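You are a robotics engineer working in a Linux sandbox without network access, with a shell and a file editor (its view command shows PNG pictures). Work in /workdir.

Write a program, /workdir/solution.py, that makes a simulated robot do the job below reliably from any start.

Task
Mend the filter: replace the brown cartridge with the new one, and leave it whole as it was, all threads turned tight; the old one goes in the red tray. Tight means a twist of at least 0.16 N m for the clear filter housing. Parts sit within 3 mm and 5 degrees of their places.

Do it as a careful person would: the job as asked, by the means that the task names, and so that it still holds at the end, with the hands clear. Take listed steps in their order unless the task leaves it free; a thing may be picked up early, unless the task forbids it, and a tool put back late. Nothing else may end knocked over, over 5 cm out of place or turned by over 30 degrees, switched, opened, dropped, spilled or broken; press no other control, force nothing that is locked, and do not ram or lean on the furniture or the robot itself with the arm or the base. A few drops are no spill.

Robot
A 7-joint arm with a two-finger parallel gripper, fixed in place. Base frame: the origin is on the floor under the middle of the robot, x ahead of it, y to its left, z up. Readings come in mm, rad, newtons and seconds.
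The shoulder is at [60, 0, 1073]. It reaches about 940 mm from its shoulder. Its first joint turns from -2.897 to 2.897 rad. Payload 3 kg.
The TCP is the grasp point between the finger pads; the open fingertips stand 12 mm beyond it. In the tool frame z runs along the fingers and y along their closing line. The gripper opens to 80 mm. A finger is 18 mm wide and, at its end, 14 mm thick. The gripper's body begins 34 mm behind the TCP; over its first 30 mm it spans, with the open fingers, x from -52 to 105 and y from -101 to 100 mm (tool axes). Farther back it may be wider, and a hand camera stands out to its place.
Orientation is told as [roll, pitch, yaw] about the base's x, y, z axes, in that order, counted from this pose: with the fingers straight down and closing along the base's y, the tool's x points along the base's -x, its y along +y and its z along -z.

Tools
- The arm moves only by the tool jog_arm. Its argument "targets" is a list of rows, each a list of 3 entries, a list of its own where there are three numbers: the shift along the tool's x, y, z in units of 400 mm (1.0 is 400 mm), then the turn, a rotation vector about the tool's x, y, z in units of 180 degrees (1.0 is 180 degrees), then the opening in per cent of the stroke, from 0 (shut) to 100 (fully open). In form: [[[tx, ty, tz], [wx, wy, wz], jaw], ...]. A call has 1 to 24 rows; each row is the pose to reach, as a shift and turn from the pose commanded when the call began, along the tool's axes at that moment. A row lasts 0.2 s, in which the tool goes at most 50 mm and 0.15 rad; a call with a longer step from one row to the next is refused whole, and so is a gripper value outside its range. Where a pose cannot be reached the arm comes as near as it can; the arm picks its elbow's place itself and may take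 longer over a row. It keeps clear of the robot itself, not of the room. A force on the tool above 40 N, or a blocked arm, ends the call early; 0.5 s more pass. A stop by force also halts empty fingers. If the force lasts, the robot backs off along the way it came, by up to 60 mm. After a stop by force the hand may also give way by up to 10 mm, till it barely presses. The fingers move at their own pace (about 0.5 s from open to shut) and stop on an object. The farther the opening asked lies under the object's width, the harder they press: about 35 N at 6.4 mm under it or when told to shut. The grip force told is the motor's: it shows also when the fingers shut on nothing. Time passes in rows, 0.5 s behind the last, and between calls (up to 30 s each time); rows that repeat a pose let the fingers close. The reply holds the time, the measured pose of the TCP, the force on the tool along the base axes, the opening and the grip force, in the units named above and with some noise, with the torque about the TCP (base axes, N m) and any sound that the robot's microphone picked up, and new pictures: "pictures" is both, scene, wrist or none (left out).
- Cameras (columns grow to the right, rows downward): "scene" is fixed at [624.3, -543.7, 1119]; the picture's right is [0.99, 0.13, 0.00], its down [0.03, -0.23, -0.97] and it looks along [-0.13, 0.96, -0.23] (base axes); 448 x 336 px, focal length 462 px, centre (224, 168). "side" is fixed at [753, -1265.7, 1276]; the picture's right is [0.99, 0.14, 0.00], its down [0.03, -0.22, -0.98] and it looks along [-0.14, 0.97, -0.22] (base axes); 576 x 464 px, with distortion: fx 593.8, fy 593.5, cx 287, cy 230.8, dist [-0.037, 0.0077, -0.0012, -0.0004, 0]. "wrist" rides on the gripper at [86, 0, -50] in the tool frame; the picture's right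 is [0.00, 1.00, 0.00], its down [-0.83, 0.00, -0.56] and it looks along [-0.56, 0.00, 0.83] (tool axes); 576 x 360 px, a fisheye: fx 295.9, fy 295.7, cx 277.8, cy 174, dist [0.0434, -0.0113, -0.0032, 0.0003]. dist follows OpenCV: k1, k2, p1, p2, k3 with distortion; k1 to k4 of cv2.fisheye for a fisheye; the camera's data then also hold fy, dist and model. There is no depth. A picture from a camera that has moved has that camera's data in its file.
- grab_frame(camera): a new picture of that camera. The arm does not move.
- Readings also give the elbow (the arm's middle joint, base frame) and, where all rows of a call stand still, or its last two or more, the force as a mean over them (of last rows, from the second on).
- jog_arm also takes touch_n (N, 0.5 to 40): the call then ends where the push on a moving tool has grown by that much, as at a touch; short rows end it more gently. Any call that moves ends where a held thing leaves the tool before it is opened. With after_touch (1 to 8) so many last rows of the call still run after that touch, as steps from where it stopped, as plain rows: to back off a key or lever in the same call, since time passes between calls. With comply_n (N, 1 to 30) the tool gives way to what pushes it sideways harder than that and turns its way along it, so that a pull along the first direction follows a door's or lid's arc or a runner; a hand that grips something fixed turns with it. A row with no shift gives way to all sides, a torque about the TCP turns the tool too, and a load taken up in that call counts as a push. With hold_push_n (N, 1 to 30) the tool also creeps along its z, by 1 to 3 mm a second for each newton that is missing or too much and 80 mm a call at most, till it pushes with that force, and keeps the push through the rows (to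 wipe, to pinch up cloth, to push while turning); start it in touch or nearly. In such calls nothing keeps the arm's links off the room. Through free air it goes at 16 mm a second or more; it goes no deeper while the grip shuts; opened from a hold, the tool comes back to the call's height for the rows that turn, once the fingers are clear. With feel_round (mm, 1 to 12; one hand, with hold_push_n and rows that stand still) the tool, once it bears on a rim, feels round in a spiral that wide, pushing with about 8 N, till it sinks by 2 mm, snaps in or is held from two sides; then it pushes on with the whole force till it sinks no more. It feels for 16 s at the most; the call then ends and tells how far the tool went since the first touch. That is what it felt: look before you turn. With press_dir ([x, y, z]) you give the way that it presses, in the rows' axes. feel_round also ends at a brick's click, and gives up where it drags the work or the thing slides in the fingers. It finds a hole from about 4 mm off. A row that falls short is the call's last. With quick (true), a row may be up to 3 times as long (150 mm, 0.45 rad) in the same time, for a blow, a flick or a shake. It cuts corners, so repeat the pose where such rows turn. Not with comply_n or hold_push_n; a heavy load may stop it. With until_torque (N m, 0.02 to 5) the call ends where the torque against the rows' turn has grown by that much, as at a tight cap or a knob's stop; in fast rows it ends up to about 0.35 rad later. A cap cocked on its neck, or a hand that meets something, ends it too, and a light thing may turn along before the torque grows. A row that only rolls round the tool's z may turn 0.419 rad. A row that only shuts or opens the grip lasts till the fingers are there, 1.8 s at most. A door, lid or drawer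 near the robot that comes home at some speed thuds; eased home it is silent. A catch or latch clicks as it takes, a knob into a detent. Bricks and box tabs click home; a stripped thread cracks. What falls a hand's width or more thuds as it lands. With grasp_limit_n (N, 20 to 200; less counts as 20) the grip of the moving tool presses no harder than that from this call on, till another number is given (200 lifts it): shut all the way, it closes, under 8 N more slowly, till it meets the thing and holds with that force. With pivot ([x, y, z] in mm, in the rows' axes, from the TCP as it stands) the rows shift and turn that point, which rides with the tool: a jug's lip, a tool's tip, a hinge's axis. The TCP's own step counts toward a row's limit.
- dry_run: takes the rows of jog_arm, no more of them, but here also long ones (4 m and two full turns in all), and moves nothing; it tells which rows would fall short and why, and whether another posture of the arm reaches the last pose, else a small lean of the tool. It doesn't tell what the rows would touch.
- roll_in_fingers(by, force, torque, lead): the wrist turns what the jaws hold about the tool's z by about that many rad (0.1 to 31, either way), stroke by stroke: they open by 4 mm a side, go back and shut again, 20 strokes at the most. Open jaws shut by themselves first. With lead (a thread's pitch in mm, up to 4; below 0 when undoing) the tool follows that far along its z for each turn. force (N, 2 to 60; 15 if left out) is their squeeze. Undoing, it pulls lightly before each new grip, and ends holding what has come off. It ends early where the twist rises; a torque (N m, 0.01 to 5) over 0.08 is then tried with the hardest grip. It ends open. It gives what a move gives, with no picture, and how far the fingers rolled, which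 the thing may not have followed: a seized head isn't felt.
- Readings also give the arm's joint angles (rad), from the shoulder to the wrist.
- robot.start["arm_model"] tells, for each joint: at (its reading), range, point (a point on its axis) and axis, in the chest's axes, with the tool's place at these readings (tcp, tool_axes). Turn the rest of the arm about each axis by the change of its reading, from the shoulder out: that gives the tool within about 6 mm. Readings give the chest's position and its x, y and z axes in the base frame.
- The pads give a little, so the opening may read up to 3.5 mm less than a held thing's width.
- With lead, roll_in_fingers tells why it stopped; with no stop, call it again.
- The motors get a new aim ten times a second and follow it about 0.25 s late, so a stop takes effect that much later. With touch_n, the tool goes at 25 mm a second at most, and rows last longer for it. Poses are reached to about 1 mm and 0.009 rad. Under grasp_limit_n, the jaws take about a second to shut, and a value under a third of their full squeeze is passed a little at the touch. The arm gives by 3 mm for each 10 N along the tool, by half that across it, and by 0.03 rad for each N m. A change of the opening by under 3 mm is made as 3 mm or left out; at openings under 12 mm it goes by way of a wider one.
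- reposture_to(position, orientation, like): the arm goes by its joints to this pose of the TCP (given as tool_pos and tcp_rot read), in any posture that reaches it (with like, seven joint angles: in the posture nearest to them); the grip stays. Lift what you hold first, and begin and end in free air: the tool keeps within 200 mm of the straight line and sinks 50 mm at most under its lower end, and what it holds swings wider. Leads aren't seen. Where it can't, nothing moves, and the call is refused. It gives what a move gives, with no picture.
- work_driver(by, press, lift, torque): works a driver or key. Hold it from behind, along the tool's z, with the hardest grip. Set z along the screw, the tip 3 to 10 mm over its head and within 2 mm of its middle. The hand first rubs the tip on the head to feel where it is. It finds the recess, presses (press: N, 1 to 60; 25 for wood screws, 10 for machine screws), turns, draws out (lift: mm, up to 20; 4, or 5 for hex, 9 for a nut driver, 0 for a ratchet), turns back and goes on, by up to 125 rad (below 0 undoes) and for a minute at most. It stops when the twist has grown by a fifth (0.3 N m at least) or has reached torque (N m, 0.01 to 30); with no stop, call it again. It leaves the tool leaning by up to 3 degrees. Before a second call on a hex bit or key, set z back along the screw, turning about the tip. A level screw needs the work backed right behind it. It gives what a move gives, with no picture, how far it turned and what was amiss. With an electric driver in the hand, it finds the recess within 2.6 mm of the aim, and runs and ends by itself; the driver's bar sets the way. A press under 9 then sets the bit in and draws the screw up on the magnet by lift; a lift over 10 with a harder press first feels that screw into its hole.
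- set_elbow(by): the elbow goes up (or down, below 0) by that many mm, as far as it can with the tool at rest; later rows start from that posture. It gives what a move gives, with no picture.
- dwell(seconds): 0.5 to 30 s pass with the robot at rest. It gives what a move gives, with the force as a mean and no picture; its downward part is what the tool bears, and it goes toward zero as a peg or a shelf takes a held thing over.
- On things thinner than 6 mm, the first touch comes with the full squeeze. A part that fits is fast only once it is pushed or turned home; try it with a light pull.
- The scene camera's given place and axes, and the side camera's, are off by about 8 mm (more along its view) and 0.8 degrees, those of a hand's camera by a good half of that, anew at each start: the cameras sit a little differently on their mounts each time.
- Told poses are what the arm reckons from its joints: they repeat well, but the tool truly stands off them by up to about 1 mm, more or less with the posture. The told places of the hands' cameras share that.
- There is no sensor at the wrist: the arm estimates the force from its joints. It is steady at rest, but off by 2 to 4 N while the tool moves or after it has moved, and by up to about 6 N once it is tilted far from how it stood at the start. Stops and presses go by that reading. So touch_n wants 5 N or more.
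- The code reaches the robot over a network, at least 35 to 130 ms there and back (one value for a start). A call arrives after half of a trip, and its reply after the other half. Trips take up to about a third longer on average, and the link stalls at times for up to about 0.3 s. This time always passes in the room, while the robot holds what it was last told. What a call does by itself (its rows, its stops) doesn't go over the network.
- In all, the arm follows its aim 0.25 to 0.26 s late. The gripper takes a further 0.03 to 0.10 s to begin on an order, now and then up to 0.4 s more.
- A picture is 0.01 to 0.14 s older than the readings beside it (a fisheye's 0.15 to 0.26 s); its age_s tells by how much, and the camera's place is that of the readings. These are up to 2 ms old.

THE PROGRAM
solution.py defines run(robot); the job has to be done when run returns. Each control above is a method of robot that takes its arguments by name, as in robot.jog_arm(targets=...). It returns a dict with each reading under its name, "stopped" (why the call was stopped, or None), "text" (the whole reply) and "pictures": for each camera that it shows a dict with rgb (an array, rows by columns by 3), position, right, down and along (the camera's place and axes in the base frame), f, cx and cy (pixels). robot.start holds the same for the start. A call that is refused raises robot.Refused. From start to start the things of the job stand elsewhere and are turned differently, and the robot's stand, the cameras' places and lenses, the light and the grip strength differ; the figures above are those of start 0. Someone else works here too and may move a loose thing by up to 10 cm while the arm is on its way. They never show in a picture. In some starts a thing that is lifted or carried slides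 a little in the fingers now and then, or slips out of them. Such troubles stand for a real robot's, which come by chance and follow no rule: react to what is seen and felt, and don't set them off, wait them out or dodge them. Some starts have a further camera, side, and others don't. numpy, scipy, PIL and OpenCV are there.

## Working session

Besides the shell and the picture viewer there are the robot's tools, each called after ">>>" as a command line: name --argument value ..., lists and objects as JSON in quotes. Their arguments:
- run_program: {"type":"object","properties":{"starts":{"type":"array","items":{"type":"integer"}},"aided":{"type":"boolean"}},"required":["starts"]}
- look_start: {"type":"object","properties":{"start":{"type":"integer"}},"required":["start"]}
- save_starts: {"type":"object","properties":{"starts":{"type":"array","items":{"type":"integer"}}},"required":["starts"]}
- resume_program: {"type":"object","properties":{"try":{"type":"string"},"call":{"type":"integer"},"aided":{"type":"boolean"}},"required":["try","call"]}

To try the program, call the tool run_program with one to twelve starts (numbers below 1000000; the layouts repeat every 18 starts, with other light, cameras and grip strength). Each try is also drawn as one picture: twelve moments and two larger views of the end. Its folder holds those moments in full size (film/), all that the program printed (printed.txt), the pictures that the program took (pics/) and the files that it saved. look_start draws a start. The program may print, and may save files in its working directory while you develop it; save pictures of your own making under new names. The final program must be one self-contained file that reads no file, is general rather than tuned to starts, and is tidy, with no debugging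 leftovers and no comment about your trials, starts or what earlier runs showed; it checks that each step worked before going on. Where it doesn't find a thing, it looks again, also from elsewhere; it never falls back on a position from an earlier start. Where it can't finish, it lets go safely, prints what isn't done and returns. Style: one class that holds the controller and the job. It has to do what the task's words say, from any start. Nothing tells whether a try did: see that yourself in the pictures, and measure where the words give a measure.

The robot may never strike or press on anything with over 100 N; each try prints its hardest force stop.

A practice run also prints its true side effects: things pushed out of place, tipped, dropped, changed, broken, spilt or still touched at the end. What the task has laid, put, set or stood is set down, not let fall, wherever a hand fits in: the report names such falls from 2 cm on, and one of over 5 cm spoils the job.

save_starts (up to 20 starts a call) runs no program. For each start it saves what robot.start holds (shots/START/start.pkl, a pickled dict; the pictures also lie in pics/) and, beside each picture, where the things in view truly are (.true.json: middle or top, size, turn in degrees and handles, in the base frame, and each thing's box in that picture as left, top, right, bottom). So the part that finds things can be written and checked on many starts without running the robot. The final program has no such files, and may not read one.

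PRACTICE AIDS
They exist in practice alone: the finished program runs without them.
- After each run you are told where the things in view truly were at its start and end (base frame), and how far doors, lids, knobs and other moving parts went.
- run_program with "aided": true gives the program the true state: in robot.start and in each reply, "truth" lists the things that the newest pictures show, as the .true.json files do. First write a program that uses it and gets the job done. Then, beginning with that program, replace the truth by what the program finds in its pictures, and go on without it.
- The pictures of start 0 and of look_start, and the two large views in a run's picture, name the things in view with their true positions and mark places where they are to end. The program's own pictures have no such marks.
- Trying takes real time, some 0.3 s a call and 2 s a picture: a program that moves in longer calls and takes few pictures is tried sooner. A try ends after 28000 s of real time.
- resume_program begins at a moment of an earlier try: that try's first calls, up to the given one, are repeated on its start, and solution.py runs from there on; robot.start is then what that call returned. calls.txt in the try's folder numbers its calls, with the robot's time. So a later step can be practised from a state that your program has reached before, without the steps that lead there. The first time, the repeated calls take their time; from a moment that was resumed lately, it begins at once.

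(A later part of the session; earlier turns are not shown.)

View /workdir/runs/026_start121/film.png

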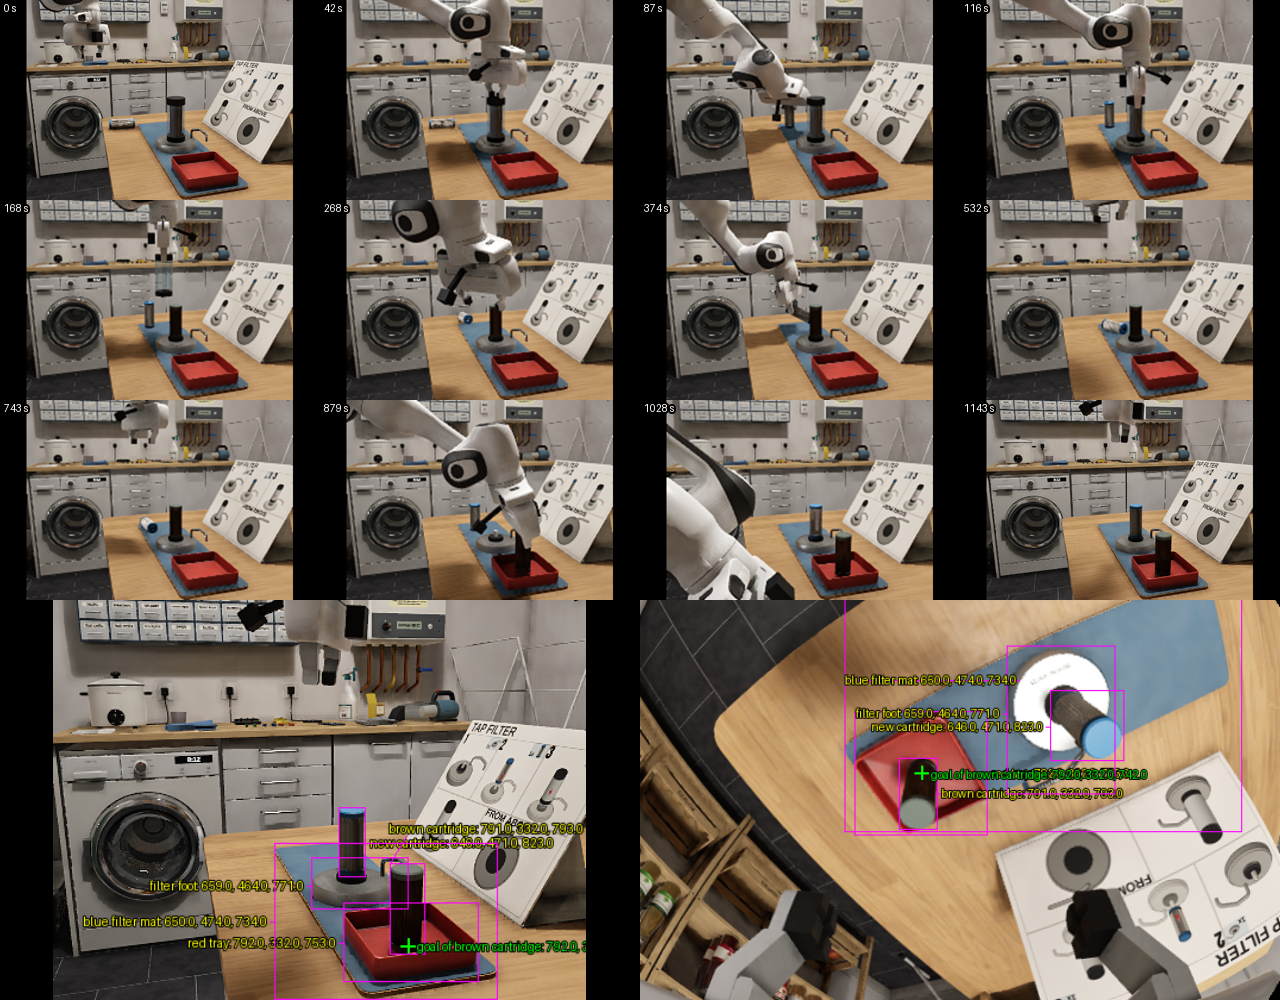

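```bash
cd /workdir && wc -l src/*.py && cat src/a_head.py src/b_vision.py
```

```text
   78 src/a_head.py
  362 src/b_vision.py
  115 src/c_find.py
  139 src/d_plan.py
  719 src/e_robot.py
 1413 total
"""Replaces the cartridge of a tap filter.

Lengths are in mm, angles in rad, places in the base frame. Things are found by matching the outlines of their
known shapes to the pictures. A round thing has a `base` (the middle of its open end) and an `axis` (towards its
closed end); a flat one has its middle as `base` and the direction of its long side as `axis`. A pose of the hand is
[x, y, z, heading, tilt]: the fingers close level, and `tilt` swings them from straight down towards `heading`.
"""
from collections import namedtuple
from contextlib import suppress
from itertools import product
from types import SimpleNamespace

import cv2
import numpy as np
from scipy.optimize import least_squares
from scipy.spatial import ConvexHull
from scipy.spatial.transform import Rotation

UP = np.array([0.0, 0.0, 1.0])
RISE = np.array([0.0, 0.0, 1.0, 0.0, 0.0])

# ---------------------------------------------------------------- the things

NEW, OLD, HOUSING = "new cartridge", "brown cartridge", "housing"

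# A piece of a round thing. Each end is None (no edge to see), JOINT (meets the next piece) or a free rim's bevel.
Piece = namedtuple("Piece", "colour radius low high ends")
# A rectangle with walls of `height` under it, leaning by `lean` about its long side.
Plate = namedtuple("Plate", "colour length width height lean")
JOINT = "joint"


def cartridge_pieces(caps, pleats):
    return (Piece(caps, 20.0, 0.0, 8.5, (0.0, JOINT)),
            Piece(pleats, 19.2, 8.5, 94.0, (None, None)),
            Piece(caps, 20.0, 94.0, 103.0, (JOINT, 3.0)))


def housing_pieces(low):
    return (Piece("black", 29.0, low, low + 13.5, (0.5, JOINT)),
            Piece("clear", 27.5, low + 13.5, low + 120.0, (None, None)),
            Piece("black", 28.9, low + 120.0, low + 139.0, (JOINT, 2.0)))


SEAT = {NEW: 34.0, OLD: 34.0, HOUSING: 22.0}  # how high each part's base sits over the foot's
FOOT_TOP = Piece("grey", 61.7, 20.8, 21.0, (0.0, 0.0))
SHAPES = {
    NEW: cartridge_pieces("blue", "pale"),
    OLD: cartridge_pieces("olive", "brown"),
    HOUSING: housing_pieces(0.0),
    "foot": (FOOT_TOP, Piece("black", 23.4, 21.0, 34.0, (0.0, 1.5)), Piece("grey", 7.0, 34.0, 54.0, (None, None))),
    "foot's top": (FOOT_TOP,),
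    "closed filter": (FOOT_TOP, *housing_pieces(SEAT[HOUSING])),
    "mat": Plate("blue", 560.0, 170.0, 0.0, 0.0),
    "tray": Plate("red", 126.0, 126.0, 30.0, 0.0),
    "leaflet": Plate("white", 420.0, 328.0, 0.0, 0.94),
}
SPOUT = np.linspace([0.0, 58.0, 63.0], [87.0, 70.0, 63.0], 12)  # along its top, in the foot's axes
MAT_THICKNESS, TRAY_DEPTH = 8.0, 26.0
# How far a thing has to sink past what it goes over or into, on the way to its place.
PASSES_OVER = {(NEW, "foot"): 20.0, (HOUSING, "foot"): 106.0, (OLD, "tray"): TRAY_DEPTH}
SNAG = {NEW: 10.0, HOUSING: 1.5}  # a part that bears more than this above its seat may have missed the way in
THREAD, LEAD = 6 * np.pi, 3.0 / (2 * np.pi)  # the housing's thread: its whole turn, and mm for each rad

# ---------------------------------------------------------------- the robot

SHOULDER = np.array([60.0, 0.0, 1073.0])
STRETCH = 703.0  # how far the wrist may be from the shoulder
CAMERA = np.array([86.0, 0.0, -50.0])
HEADINGS = (-1.6, 3.3)  # what the last joint allows, counted from the bearing of the hand
# A finger, from its tip backwards: tool z, and how far its two faces stand out from the pad.
FINGER = ((12.0, -1.5, 16.0), (-11.0, -1.5, 22.0), (-12.0, 4.0, 23.0), (-26.0, 14.0, 40.0), (-50.0, 14.0, 46.0))
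GRIP_DEPTH = {NEW: 20.0, OLD: 20.0, HOUSING: 13.0}  # from the end at which a thing is taken to the TCP
OPENING = {NEW: 64.0, OLD: 64.0, HOUSING: 80.0}
CLEARANCE = 24.0  # kept under and around a load, which may slide in the fingers
STROKE = 4.0  # how far the wrist turns the housing in one grip
HARD_STOP, SEAL_TWIST = 0.5, 0.32  # N m that count as tight, in one reading or kept up; the foot stays put under both
SEEN, SEEN_AGAIN = 0.48, 0.4  # the least likeness that counts as seeing a thing: anywhere, and where it is expected


# ---------------------------------------------------------------- geometry

def unit(v):
    return v / (np.linalg.norm(v, axis=-1, keepdims=True) + 1e-9)


def dot(a, b):
    return np.einsum("...i,...i->...", a, b)


def ramp(x, low, high):
    return np.clip((x - low) / (high - low), 0.0, 1.0)


def flat(heading):
    """The level unit vector(s) of a heading."""
    return np.stack([np.cos(heading), np.sin(heading), np.zeros_like(heading)], -1)


def heading_of(v):
    return float(np.arctan2(v[1], v[0]))


def thing(name, base, axis=UP, score=0.0):
    return SimpleNamespace(name=name, shape=SHAPES[name], base=np.array(base, float), axis=np.array(axis, float),
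                           score=score)


def half_length(shape):
    """How far a thing's middle lies from its base, along its axis."""
    return 0.0 if isinstance(shape, Plate) else shape[-1].high / 2


def middle_of(item):
    return item.base + half_length(item.shape) * item.axis


def stands(item):
    """Whether a thing stands on one of its ends."""
    return abs(item.axis[2]) > 0.97


def distance_to(item, points):
    """How far points lie from a round thing."""
    offset = points - middle_of(item)
    height = offset @ item.axis
    radius = np.sqrt(np.maximum(dot(offset, offset) - height ** 2, 0))
    return np.hypot(np.maximum(radius - item.shape[0].radius, 0), np.maximum(abs(height) - half_length(item.shape), 0))


def ring_about(axis, count):
    """Unit vectors, evenly spread, at right angles to an axis."""
    side, angles = unit(np.cross(axis, [0.1, 0.2, 1.0])), np.arange(count)[:, None] * 2 * np.pi / count
    return np.cos(angles) * side + np.sin(angles) * np.cross(axis, side)


def moved(item, freedom, amounts):
    """Bases and axes of a thing after it went by `amounts` along the rows of `freedom` (shift, change of axis).

    A round thing swings about its middle."""
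    change = amounts @ freedom
    axis = unit(item.axis + change[..., 3:])
    return item.base + change[..., :3] + half_length(item.shape) * (item.axis - axis), axis


def freedom_of(item, across, height=0.3):
    """The ways in which a thing at rest may be off, one row for each, scaled by how much."""
    rows = [[across, 0, 0, 0, 0, 0], [0, across, 0, 0, 0, 0], [0, 0, height, 0, 0, 0]]
    if not stands(item):
        side = unit(np.cross(UP, item.axis))
        if isinstance(item.shape, Plate):
            rows.append([0, 0, 0, *(side * 2 * across / item.shape.length)])
        else:
            rows[2][2] = max(height, across / 2)
            rows += [[0, 0, 0, *(side * across / 40)], [0, 0, 0, *(np.cross(item.axis, side) * across / 70)]]
    return np.array(rows, float)


# ---------------------------------------------------------------- pictures

def mounted(view, mount):
    """Place and axes of a view's camera, corrected by the six numbers of its mount."""
    return view.told_eye + view.told_axes @ mount[:3], view.told_axes @ Rotation.from_rotvec(mount[3:]).as_matrix()


def project(view, points, camera=None):
    eye, axes = camera or (view.eye, view.axes)
    local = (points - eye) @ axes
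    radius = np.hypot(local[..., 0], local[..., 1]) + 1e-9
    angle = np.minimum(np.arctan2(radius, local[..., 2]), 1.4)
    if view.fisheye:
        k, square = view.dist, angle * angle
        spread = angle * (1 + square * (k[0] + square * (k[1] + square * (k[2] + square * k[3]))))
    else:
        slope = np.tan(angle)
        square = np.minimum(slope * slope, 1.0)
        spread = slope * (1 + square * (view.dist[0] + square * view.dist[1]))
    return local[..., :2] * (spread / radius)[..., None] * view.focal + view.centre


def sample(image, pixels):
    """Interpolated values of a picture at any array of pixels; 0 outside of it."""
    count = pixels.size // 2
    grid = np.zeros((count // 1000 + 1, 1000, 2), np.float32)
    grid.reshape(-1, 2)[:count] = pixels.reshape(-1, 2)
    values = cv2.remap(image, grid, None, cv2.INTER_LINEAR)
    return values.reshape(-1, *image.shape[2:])[:count].reshape(pixels.shape[:-1] + image.shape[2:])


def tones_of(rgb):
    """Lightness, red against blue, and green against both; all as logarithms."""
    red, green, blue = np.moveaxis(np.log(rgb + 8.0), -1, 0)
    return np.stack([(red + green + blue) / 3, red - blue, green - (red + blue) / 2], -1).astype(np.float32)


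def colour_maps(tones, cast):
    """For each colour's name, how well every pixel fits it (0 to 1), given the camera's colour cast."""
    warm, green = tones[..., 1] - cast[0], tones[..., 2] - cast[1]
    light = np.exp(tones[..., 0] - np.percentile(tones[::4, ::4, 0], 75))
    red = ramp(-green, 0.08, 0.18) * ramp(warm, 0.2, 0.4)
    grey = ramp(warm, -0.28, -0.14) * ramp(warm, 0.36, 0.18)
    dull = ramp(abs(warm) * light, 0.3, 0.17) * ramp(green, -0.4, -0.25)
    return {
        "red": red,
        "blue": ramp(warm, -0.08, -0.22),
        "wood": ramp(warm, 0.1, 0.25) * (1 - red) * ramp(light, 0.1, 0.2),
        "grey": grey * ramp(light, 0.15, 0.3),
        "white": ramp(abs(warm), 0.25, 0.12) * ramp(light, 0.4, 0.6),
        "pale": ramp(warm, -0.28, -0.14) * ramp(warm, 0.55, 0.35) * ramp(light, 0.08, 0.2),
        "black": dull * ramp(light, 0.85, 0.5),
        "olive": dull * ramp(light, 1.5, 1.1) * ramp(warm, -0.28, -0.14),
        "brown": ramp(warm, 0.05, 0.25) * ramp(light, 0.9, 0.6) * ramp(green, -0.4, -0.25),
        "clear": np.ones_like(warm),
    }


def view_of(picture, cast=(0.0, 0.0), mount=None):
    """A picture with its camera and colour maps. `usable` marks the pixels that show the table's side."""
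    rgb = cv2.GaussianBlur(np.asarray(picture["rgb"], np.float32), (0, 0), 0.7)
    usable = np.zeros(rgb.shape[:2], np.float32)
    usable[3:-3, 3:-3] = 1
    view = SimpleNamespace(
        rgb=rgb, tones=tones_of(rgb), usable=usable, contrasts=(0.04, 0.25), fisheye=picture.get("model") == "fisheye",
        told_eye=np.array(picture["position"], float),
        told_axes=np.array([picture["right"], picture["down"], picture["along"]], float).T,
        focal=np.array([picture["f"], picture.get("fy", picture["f"])]),
        centre=np.array([picture["cx"], picture["cy"]]) - 0.5, dist=picture.get("dist", (0, 0)))
    view.colours = colour_maps(view.tones, cast)
    view.eye, view.axes = mounted(view, np.zeros(6) if mount is None else mount)
    return view


def mask_hand(view, position, rotation, opening):
    """Takes the fingers and the gripper's body out of a wrist view."""
    for side in (-1, 1):
        for section in zip(FINGER, FINGER[1:]):
            corners = np.array([[x, side * (opening / 2 + y), z] for z, *ys in section for y in ys for x in (-11, 11)])
            hull = cv2.convexHull(np.int32(project(view, position + corners @ rotation.T).round()))
            cv2.fillConvexPoly(view.usable, hull, 0)
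    rows, columns = np.indices(view.usable.shape)
    view.usable[rows > view.centre[1] + 178 - 40 * ((columns - view.centre[0]) / view.focal[0]) ** 2] = 0


# ---------------------------------------------------------------- outlines

def plate_outline(plate, base, axis, eye, count):
    along = axis[:, None]
    across = np.cos(plate.lean) * np.cross(UP, along) + np.sin(plate.lean) * UP
    steps = np.linspace(-0.42, 0.42, 2 * count)[:, None]
    points, normals = [], []
    for out, reach, run, span in ((along, plate.length, across, plate.width), (across, plate.width, along, plate.length)):
        for sign in (-1, 1):
            edge = base[:, None] + sign * reach / 2 * out + steps * span * run
            wall_in_view = dot(eye - edge, sign * out) > 0
            points.append(edge - plate.height * wall_in_view[..., None] * UP)
            normals.append(np.broadcast_to(sign * out, edge.shape))
    points = np.concatenate(points, 1)
    return [(plate.colour, points, np.concatenate(normals, 1), np.full(points.shape[:2], plate.width / 2))]


def round_outline(pieces, base, axis, eye, count):
    base, axis = base[:, None], axis[:, None]
    eye_height = dot(eye - base, axis)[..., None]
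    towards = eye - base - eye_height * axis
    distance = np.linalg.norm(towards, axis=-1, keepdims=True) + 1e-6
    towards = towards / distance
    aside = np.cross(axis, towards)
    parts = []
    for piece in pieces:
        tangent = np.arccos(np.minimum(piece.radius / distance, 1.0))
        length = piece.high - piece.low
        slant = distance / np.hypot(distance, eye_height - piece.low - length / 2)
        points, normals, depths = [], [], []
        rungs = max(1, round(count * length / 60))
        heights = np.tile(piece.low + length * (np.arange(rungs) + 0.5) / rungs, 2)[:, None]
        radial = np.cos(tangent) * towards + np.repeat([-1, 1], rungs)[:, None] * np.sin(tangent) * aside
        points.append(base + heights * axis + piece.radius * radial)
        normals.append(radial)
        depths.append(np.broadcast_to(piece.radius * (slant[..., 0] > 0.15), radial.shape[:2]))
        face_in_view = [eye_height < piece.low, eye_height > piece.high]
        faces = sum(seen for seen, end in zip(face_in_view, piece.ends) if end not in (None, JOINT))
        depth = (length * slant / 2 + faces * piece.radius * np.sqrt(1 - slant ** 2))[..., 0]
        steps = np.linspace(-0.88, 0.88, round(count * (1.5 + piece.radius / 30)))[:, None]
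        for sign, height, end, seen in zip((-1, 1), (piece.low, piece.high), piece.ends, face_in_view):
            if end is None:
                continue
            bevel = 0.0 if end == JOINT else end
            angle = np.where(seen & (end != JOINT), np.pi + steps * (np.pi - tangent), steps * tangent)
            radial = np.cos(angle) * towards + np.sin(angle) * aside
            rim = base + (height - sign * bevel) * axis + (piece.radius - bevel) * radial
            normal = unit(np.cross(np.cross(axis, radial), rim - eye))
            outwards = sign * axis + (radial if end != JOINT else 0.0)
            normal *= np.sign(dot(normal, outwards))[..., None]
            points.append(rim + bevel * normal)
            normals.append(normal)
            depths.append(np.broadcast_to(depth, rim.shape[:2]))
        parts.append((piece.colour, *(np.concatenate(values, 1) for values in (points, normals, depths))))
    return parts


def outline(shape, base, axis, eye, count):
    """For many poses of a shape, piece by piece: its colour, points on its outline as seen from `eye`, the outward
    normals there, and how far inwards one stays on the piece (0 where the thing hides itself)."""
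    if isinstance(shape, Plate):
        return plate_outline(shape, base, axis, eye, count)
    parts = round_outline(shape, base, axis, eye, count)
    for piece, (_, points, _, depth) in zip(shape, parts):
        others = [other for other in shape if other is not piece]
        depth[hidden(points, eye, others, base[:, None], axis[:, None])] = 0
    return parts


def hidden(points, eye, pieces, base, axis):
    """Which points lie behind one of these opaque pieces."""
    height, rise = dot(points - base, axis), dot(eye - points, axis)
    rise = np.where(abs(rise) < 1e-6, 1e-6, rise)
    start, run = points - base - height[..., None] * axis, eye - points - rise[..., None] * axis
    a, b, c = dot(run, run) + 1e-9, dot(start, run), dot(start, start)
    behind = np.zeros(height.shape, bool)
    for piece in pieces:
        if piece.colour != "clear":
            first, last = (piece.low + 0.3 - height) / rise, (piece.high - 0.3 - height) / rise
            first, last = np.maximum(np.minimum(first, last), 0), np.minimum(np.maximum(first, last), 1)
            nearest = np.minimum(np.maximum(-b / a, first), last)
            behind |= (first < last) & (c + nearest * (2 * b + nearest * a) < (piece.radius - 0.3) ** 2)
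    return behind


def in_sight(view, points, blockers):
    seen = sample(view.usable, project(view, points)) > 0.99
    for blocker in blockers:
        seen &= ~hidden(points, view.eye, blocker.shape, blocker.base, blocker.axis)
    return seen


def likeness(shape, base, axis, views, gap, blockers=(), count=3):
    """For many poses, how well (0 to 1) the views show the shape: each piece is to have its colour just inside its
    outline, and another one `gap` outside."""
    support, weight, whole = 0.0, 0.0, 0.0
    for view in views:
        supports, weights = [], []
        for colour, points, normals, depth in outline(shape, base, axis, view.eye, count):
            inner = project(view, points - np.minimum(gap, depth)[..., None] * normals)
            outer = project(view, points + gap * normals)
            counts = np.minimum(depth / gap, 1) * (0.3 if colour == "clear" else 1.0)
            whole = whole + counts.sum(1) / len(views)
            counts *= in_sight(view, points, blockers) * (sample(view.usable, outer) > 0.99)
            contrast = np.linalg.norm((sample(view.tones, inner) - sample(view.tones, outer)) * (0.6, 1, 2), axis=-1)
            supports.append((counts * sample(view.colours[colour], inner) * ramp(contrast, *view.contrasts)).sum(1))
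            weights.append(counts.sum(1))
        support, weight = support + np.array(supports), weight + np.array(weights)
    shares = np.sqrt(weight)
    agreement = np.exp((shares * np.log(0.03 + 0.97 * support / (weight + 1e-6))).sum(0) / (shares.sum(0) + 1e-6))
    return agreement * ramp(weight.sum(0) / whole, 0.1, 0.6)


def climb(item, freedom, views, gaps, blockers=(), tries=120):
    """The likest pose near a thing's own, by a search that narrows along with `gaps`."""
    chance = np.random.default_rng(0)
    best, reach = np.zeros(len(freedom)), 1.0
    for gap in gaps:
        amounts = best + reach * chance.normal(size=(tries, len(freedom))) * chance.uniform(0.2, 1.2, (tries, 1))
        amounts[0] = best
        scores = likeness(item.shape, *moved(item, freedom, amounts), views, gap, blockers)
        scores *= np.exp(-0.004 * (amounts ** 2).sum(1))
        best, reach = amounts[np.argmax(scores)], reach * 0.62
    return thing(item.name, *moved(item, freedom, best), scores.max())


def track(item, freedom, views, blockers=()):
    """The likest pose near a thing's own; looks three times as far if there is no good match close by."""
    near = climb(item, freedom, views, (5, 4, 3, 2.5), blockers)
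    if near.score > 0.7:
        return near
    far = climb(item, 3 * freedom, views, (9, 7, 6, 5, 4, 3, 2.5), blockers, 300)
    return far if far.score > near.score + 0.1 else near


def edges_near(item, view, reach, blockers):
    """Points of a thing's outline, their normals in the picture, the edges found within `reach` pixels of them,
    and how far each is to be trusted."""
    offsets = np.arange(-reach - 2, reach + 2.1, 0.5)
    found = []
    for colour, points, normals, depth in outline(item.shape, item.base[None], item.axis[None], view.eye, 12):
        keep = (depth[0] > 0.8) & in_sight(view, points[0], blockers)
        if colour == "clear" or not keep.any():
            continue
        points = points[0][keep]
        pixels = project(view, points)
        normals = unit(project(view, points + 0.2 * normals[0][keep]) - pixels)
        lines = pixels[:, None] + offsets[:, None] * normals[:, None]
        profile, fits = sample(view.rgb, lines), sample(view.colours[colour], lines)
        slope = np.linalg.norm(profile[:, 3:-1] - profile[:, 1:-3], axis=-1) / (profile.mean((1, 2))[:, None] + 30)
        peaks = (slope[:, 1:-1] >= slope[:, :-2]) & (slope[:, 1:-1] > slope[:, 2:])
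        merit = np.sqrt(slope[:, 1:-1]) * (0.2 + fits[:, :-6]) * np.exp(-(offsets[3:-3] / reach) ** 2) * peaks
        rows, best = np.arange(len(points)), merit.argmax(1)
        before, peak, after = (slope[rows, best + k] for k in range(3))
        shift = offsets[3:-3][best] + 0.25 * np.clip((after - before) / (2 * peak - before - after + 1e-9), -1, 1)
        trust = ramp(peak, 0.04, 0.3) * (merit[rows, best] > 0) * (sample(view.usable, lines).min(1) > 0.99)
        if isinstance(item.shape, Plate):
            trust *= fits[rows, best]
        found.append((points, normals, pixels + shift[:, None] * normals, trust))
    return [np.concatenate(values) for values in zip(*found)]


def fit(items, freedoms, views, blockers=(), mount=None, reaches=(4, 3, 2)):
    """Fits things to the edges in the views, by least squares. With `mount`, the wrist camera's mount is fitted
    along with them. Returns the things and the mount."""
    bounds = np.cumsum([0] + [len(freedom) for freedom in freedoms])
    mount_play = np.array([4.0, 4.0, 7.0, 0.008, 0.008, 0.008])

    def placed(x):
        return [thing(item.name, *moved(item, freedom, x[a:b]), item.score)
                for item, freedom, a, b in zip(items, freedoms, bounds, bounds[1:])]

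    def cameras(x):
        return [(view.eye, view.axes) if mount is None else mounted(view, x[-6:] * mount_play) for view in views]

    def misfits(x, now, matches):
        new, camera, values = placed(x), cameras(x), [x]
        swings = [Rotation.from_rotvec(np.cross(old.axis, item.axis)).as_matrix() for old, item in zip(now, new)]
        for i, j, points, normals, edges, trust in matches:
            points = new[i].base + (points - now[i].base) @ swings[i].T
            off = dot(project(views[j], points, camera[j]) - edges, normals) / 0.7
            values.append(trust * np.sign(off) * np.sqrt(np.log1p(off ** 2)))
        return np.concatenate(values)

    x = np.concatenate([np.zeros(bounds[-1]), [] if mount is None else mount / mount_play])
    for reach in reaches:
        now, matches = placed(x), []
        for i, item in enumerate(now):
            others = [other for other in (*now, *blockers) if other is not item and not isinstance(other.shape, Plate)]
            for j, view in enumerate(views):
                edges = edges_near(item, view, reach, others)
                if edges:
                    matches.append((i, j, *edges))
        x = least_squares(misfits, x, args=(now, matches), max_nfev=12).x
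        for view, camera in zip(views, cameras(x)):
            view.eye, view.axes = camera
    return placed(x), None if mount is None else x[-6:] * mount_play
```

```bash
cd /workdir && cat src/c_find.py src/d_plan.py
```

```text
# ---------------------------------------------------------------- searching

def grid(centre, radius, step):
    """A level square grid of points."""
    steps = np.arange(-radius, radius + 1, step)
    return centre + np.stack(np.broadcast_arrays(steps[None], steps[:, None], 0.0), -1)


def beyond(plate, points):
    """How far points lie outside the rim of a level flat thing; below 0 inside."""
    offset = points - plate.base
    return np.maximum(abs(offset @ plate.axis) - plate.shape.length / 2,
                      abs(offset @ np.cross(UP, plate.axis)) - plate.shape.width / 2)


def colours_at(views, points, *colours, doubt=0.01):
    """How well the points show each of the colours, on average over the views that hold them."""
    total, count = 0.0, doubt
    for view in views:
        pixels = project(view, points)
        seen = sample(view.usable, pixels)
        total = total + seen * np.array([sample(view.colours[colour], pixels) for colour in colours])
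        count = count + seen
    return total / count


def locate_mat(views, centre, radius, heights):
    """The place that looks most like the mat: a blue patch of its size with some red on it and bare table around."""
    step, best, stencils = 20, thing("mat", centre), []
    for axis in flat(np.arange(0, np.pi, np.pi / 24)):
        outside = beyond(thing("mat", np.zeros(3), axis), grid(0.0, 360, step))
        masks = ramp(-outside, -10, 10), ramp(outside, -10, 10) * (outside < 50)
        stencils.append((axis, *(np.float32(mask / mask.sum()) for mask in masks)))
    for height in heights:
        points = grid(np.array([*centre[:2], height]), radius, step)
        blue, red, wood = np.float32(colours_at(views, points, "blue", "red", "wood", doubt=0.3))
        for axis, inside, around in stencils:
            blue_share, red_share = cv2.filter2D(blue, -1, inside), np.minimum(cv2.filter2D(red, -1, inside), 0.15)
            scores = (blue_share + red_share) * cv2.filter2D(wood, -1, around) * (0.25 + 5 * red_share)
            if scores.max() > best.score:
                best = thing("mat", points.reshape(-1, 3)[scores.argmax()], axis, scores.max())
    return best


def cast_of(view, mat):
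    """The camera's colour cast, from the colours of the mat and of the table around it."""
    points = grid(mat.base, 340, 12)
    pixels, outside = project(view, points), beyond(mat, points)
    tones, seen = sample(view.tones, pixels)[..., 1:], sample(view.usable, pixels) > 0.99
    inside, around = tones[seen & (outside < -10)], tones[seen & (outside > 10) & (outside < 60)]
    return (np.median(inside[inside[:, 0] < np.median(inside[:, 0])], 0) + np.median(around, 0)) / 2 - (0.07, 0.04)


def table_edges(views, mat):
    """The sides of the table top around the mat, as rows (outward normal, offset)."""
    points = grid(mat.base - MAT_THICKNESS * UP, 600, 10)
    bare = np.uint8(colours_at(views, points, "wood", "blue").sum(0) > 0.7)
    _, labels = cv2.connectedComponents(cv2.morphologyEx(bare, cv2.MORPH_OPEN, np.ones((4, 4))))
    around_mat = np.unique(labels[beyond(mat, points) < 40])
    return ConvexHull(points[np.isin(labels, around_mat[around_mat > 0])][:, :2]).equations


def spout_of(views, foot):
    """Points along the spout, from the foot's base: where the views show neither table nor mat nor tray."""
    spouts = SPOUT @ Rotation.from_rotvec(np.arange(0, 2 * np.pi, 0.02)[:, None] * UP).as_matrix()
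    background = [colours_at(views, foot.base + spouts[:, 5:] * (scale, scale, 1) - 3 * UP, "wood", "blue", "red").sum(0)
                  for scale in (0.85, 1.0, 1.15)]
    return spouts[(np.minimum(background[0], background[2]) - background[1]).mean(1).argmax()]


def search(name, spots, views, blockers=()):
    """The likest pose of a thing that rests on one of the spots, standing or lying."""
    shape = SHAPES[name]
    if isinstance(shape, Plate):
        gap, colour = shape.width / 12, shape.colour
        ways = [(shape.height + np.sin(shape.lean) * shape.width / 2, axis) for axis in flat(np.arange(36) * np.pi / 18)]
    else:
        gap, colour = 7.0, shape[1].colour if name in (NEW, OLD) else "clear"
        ways = [(half_length(shape), UP)]
        if name in SEAT:
            ways += [(shape[0].radius, axis) for axis in flat(np.arange(14) * np.pi / 14)]
    middles = np.concatenate([spots + height * UP for height, _ in ways])
    axes = np.repeat([axis for _, axis in ways], len(spots), 0)
    likely = colours_at(views, middles, colour)[0] > 0.3
    for blocker in blockers:
        likely &= distance_to(blocker, middles) > 10
    middles, axes = middles[likely], axes[likely]
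    bases, scores = middles - half_length(shape) * axes, np.zeros(len(middles))
    for start in range(0, len(bases), 2000):
        rows = slice(start, start + 2000)
        scores[rows] = likeness(shape, bases[rows], axes[rows], views, gap, blockers, 2)
    found = [thing(name, spots[0])]
    while len(found) < 8 and scores.any():
        best = scores.argmax()
        item = thing(name, bases[best], axes[best])
        freedom = freedom_of(item, gap * 0.7, 8.0 if name in SEAT and not stands(item) else 0.3)
        item = climb(item, freedom, views, gap * np.array([1, 0.8, 0.6, 0.5, 0.43]), blockers)
        item.score *= np.linalg.norm((spots - middle_of(item))[:, :2], axis=1).min() < 3 * gap
        found.append(item)
        scores[(np.linalg.norm(middles - middles[best], axis=1) < 4 * gap) & (abs(axes @ axes[best]) > 0.8)] = 0
    return max(found, key=lambda item: item.score)


def shows_opening(item, face, view):
    """Whether the end face of a round thing, with its middle at `face`, is the open one: there the housing lets light
    through its black collar, and a cartridge has a dark bore."""
    def lightness(percentile, *radii):
        points = face + np.multiply.outer(radii, ring_about(item.axis, 16))
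        return np.percentile(sample(view.tones[..., 0], project(view, points)), percentile)

    if item.name == HOUSING:
        return lightness(50, 6) > lightness(20, 18, 22, 25) + 0.9
    return lightness(15, 3, 5.5) < lightness(25, 14) - 0.19


# ---------------------------------------------------------------- the hand among the things

def rotation_of(poses):
    """The tool's axes, as columns."""
    ahead, tilt = flat(poses[..., 3]), poses[..., 4:]
    y, z = np.cross(UP, ahead), np.sin(tilt) * ahead - np.cos(tilt) * UP
    return np.stack([np.cross(y, z), y, z], -1)


def poses_of(positions, headings, tilts):
    headings, tilts = np.broadcast_arrays(headings, tilts)
    return np.concatenate([np.broadcast_to(positions, (*tilts.shape, 3)), headings[..., None], tilts[..., None]], -1)


def wrapped(angle):
    return (angle + np.pi) % (2 * np.pi) - np.pi


def bearing(points):
    return np.arctan2(points[..., 1] - SHOULDER[1], points[..., 0] - SHOULDER[0])


def wrist_of(poses):
    """Where the arm's wrist has to be."""
    along, towards = rotation_of(poses)[..., 2], SHOULDER - poses[..., :3]
    return poses[..., :3] - 207 * along + 88 * unit(towards - dot(towards, along)[..., None] * along)


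def strain(poses):
    """How awkward poses are for the arm; infinite where it can't take them."""
    wrist = wrist_of(poses)
    stretch, twist = np.linalg.norm(wrist - SHOULDER, axis=-1), poses[..., 3] - bearing(wrist)
    inward = np.maximum(-poses[..., 4] * np.cos(twist), 0)
    possible = (stretch < STRETCH) & (twist > HEADINGS[0]) & (twist < HEADINGS[1]) & (abs(poses[..., 4]) < 1.05)
    cost = 1.5 * ramp(stretch, STRETCH - 23, STRETCH) + abs(poses[..., 4]) + 2 * inward + 0.05 * abs(twist)
    return np.where(possible, cost, np.inf)


def within_reach(poses, stretch=STRETCH + 7):
    """The poses, drawn towards the robot as far as the arm's length calls for."""
    poses = poses.copy()
    for _ in range(4):
        wrist = wrist_of(poses)
        excess = np.maximum(np.linalg.norm(wrist - SHOULDER, axis=-1, keepdims=True) - stretch, 0)
        poses[..., :3] -= excess * flat(bearing(wrist))
    return poses


def path(start, goal, step):
    """Poses from just after `start` up to `goal`, no farther apart than one row may go."""
    change = goal - start
    count = int(max(np.linalg.norm(change[:3]) / step, np.linalg.norm(change[3:]) / 0.13)) + 1
    return np.linspace(start, goal, count + 1)[1:]


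def in_tool(item, position, rotation):
    return thing(item.name, (item.base - position) @ rotation, item.axis @ rotation, item.score)


def in_room(held, position, rotation):
    return thing(held.name, position + rotation @ held.base, rotation @ held.axis, held.score)


def headings_for(item):
    """The headings at which the fingers close across a round thing."""
    if stands(item):
        return bearing(item.base) + np.arange(HEADINGS[0] + 0.1, HEADINGS[1], 0.25)
    return heading_of(item.axis) + np.pi * np.arange(-2, 3)


def grip_on(item, headings, tilts, by_end=False):
    """Poses that take a round thing by an end, or else as near to its middle as the gripper's body allows."""
    poses, half, radius = poses_of(item.base, headings, tilts), half_length(item.shape), item.shape[0].radius
    along = rotation_of(poses)[..., 2]
    slant = along @ item.axis
    depth = np.minimum((30 - radius * np.sqrt(np.maximum(1 - slant ** 2, 0))) / (abs(slant) + 1e-6), half)
    depth = np.where(by_end | (abs(slant) > 0.6), np.minimum(depth, GRIP_DEPTH[item.name]), depth)
    poses[..., :3] = middle_of(item) - (np.sign(slant) * (half - depth))[..., None] * item.axis
    if not stands(item):
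        poses[..., 2] += 3
    return poses


def grips_on(item):
    """All the ways to take a round thing."""
    tilts = np.array([0, 0.15, 0.3, 0.45, 0.6, 0.7, 0.8])
    tilts, headings = np.append(tilts, -tilts[1:]), headings_for(item)[:, None]
    return np.unique([grip_on(item, headings, tilts, by_end) for by_end in (False, True)], axis=0).reshape(-1, 5)


def placings(held, goal, headings):
    """Poses that bring a held thing to the base and axis of `goal`."""
    tilts = wrapped(np.arctan2(goal.axis[2], flat(headings) @ goal.axis) - np.arctan2(-held.axis[2], -held.axis[0]))
    poses = poses_of(goal.base, headings, tilts)
    poses[..., :3] -= rotation_of(poses) @ held.base
    return poses


def best_of(places, count):
    return sorted(places, key=lambda place: place.score)[:count]


def surface_of(item):
    """Points on a thing, close enough together that the hand can't pass between them."""
    if isinstance(item.shape, Plate):
        plate = item.shape
        across = np.cos(plate.lean) * np.cross(UP, item.axis) + np.sin(plate.lean) * UP
        steps = np.linspace(-0.5, 0.5, 13)
        return np.array([item.base + a * plate.length * item.axis + b * plate.width * across
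                         for a in steps for b in steps if plate.lean or max(abs(a), abs(b)) == 0.5])
    return np.concatenate([item.base + height * item.axis + piece.radius * ring_about(item.axis, piece.radius // 2.5 + 2)
                           for piece in item.shape
                           for height in np.linspace(piece.high, piece.low, int((piece.high - piece.low) / 22 + 1.7))])


def hand_boxes(opening):
    """Boxes (low corner, high corner) that hold the half of the hand with y above 0, in the tool's axes, and the room
    that its finger needs to close."""
    pad = opening / 2
    return np.array([[[-9, pad - 12, -11], [9, pad + 16, 12]], [[-10, pad - 12, -34], [10, pad + 36, -11]],
                     [[-25, 0, -60], [25, 101, -34]], [[-34, 0, -135], [34, 101, -60]],
                     [[-52, 0, -110], [105, 32, -34]], [[-65, 0, -290], [65, 65, -95]]])


def hand_gaps(poses, opening, points):
    """For each pose, how far the hand and the forearm stay from the points."""
    local, wrist = (points - poses[:, None, :3]) @ rotation_of(poses), wrist_of(poses)[:, None]
    local[..., 1] = abs(local[..., 1])
    gaps = [np.linalg.norm(local - np.clip(local, *box), axis=-1) for box in hand_boxes(opening)]
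    forearm = unit(SHOULDER - wrist)
    nearest = wrist + np.clip(dot(points - wrist, forearm), 0, 250)[..., None] * forearm
    return np.min([*gaps, np.linalg.norm(points - nearest, axis=-1) - 65], (0, 2))


def crowding(gaps):
    """The cost of coming that near to something."""
    return np.where(gaps > 3, 2 * ramp(gaps, 28, 3), np.inf)
```

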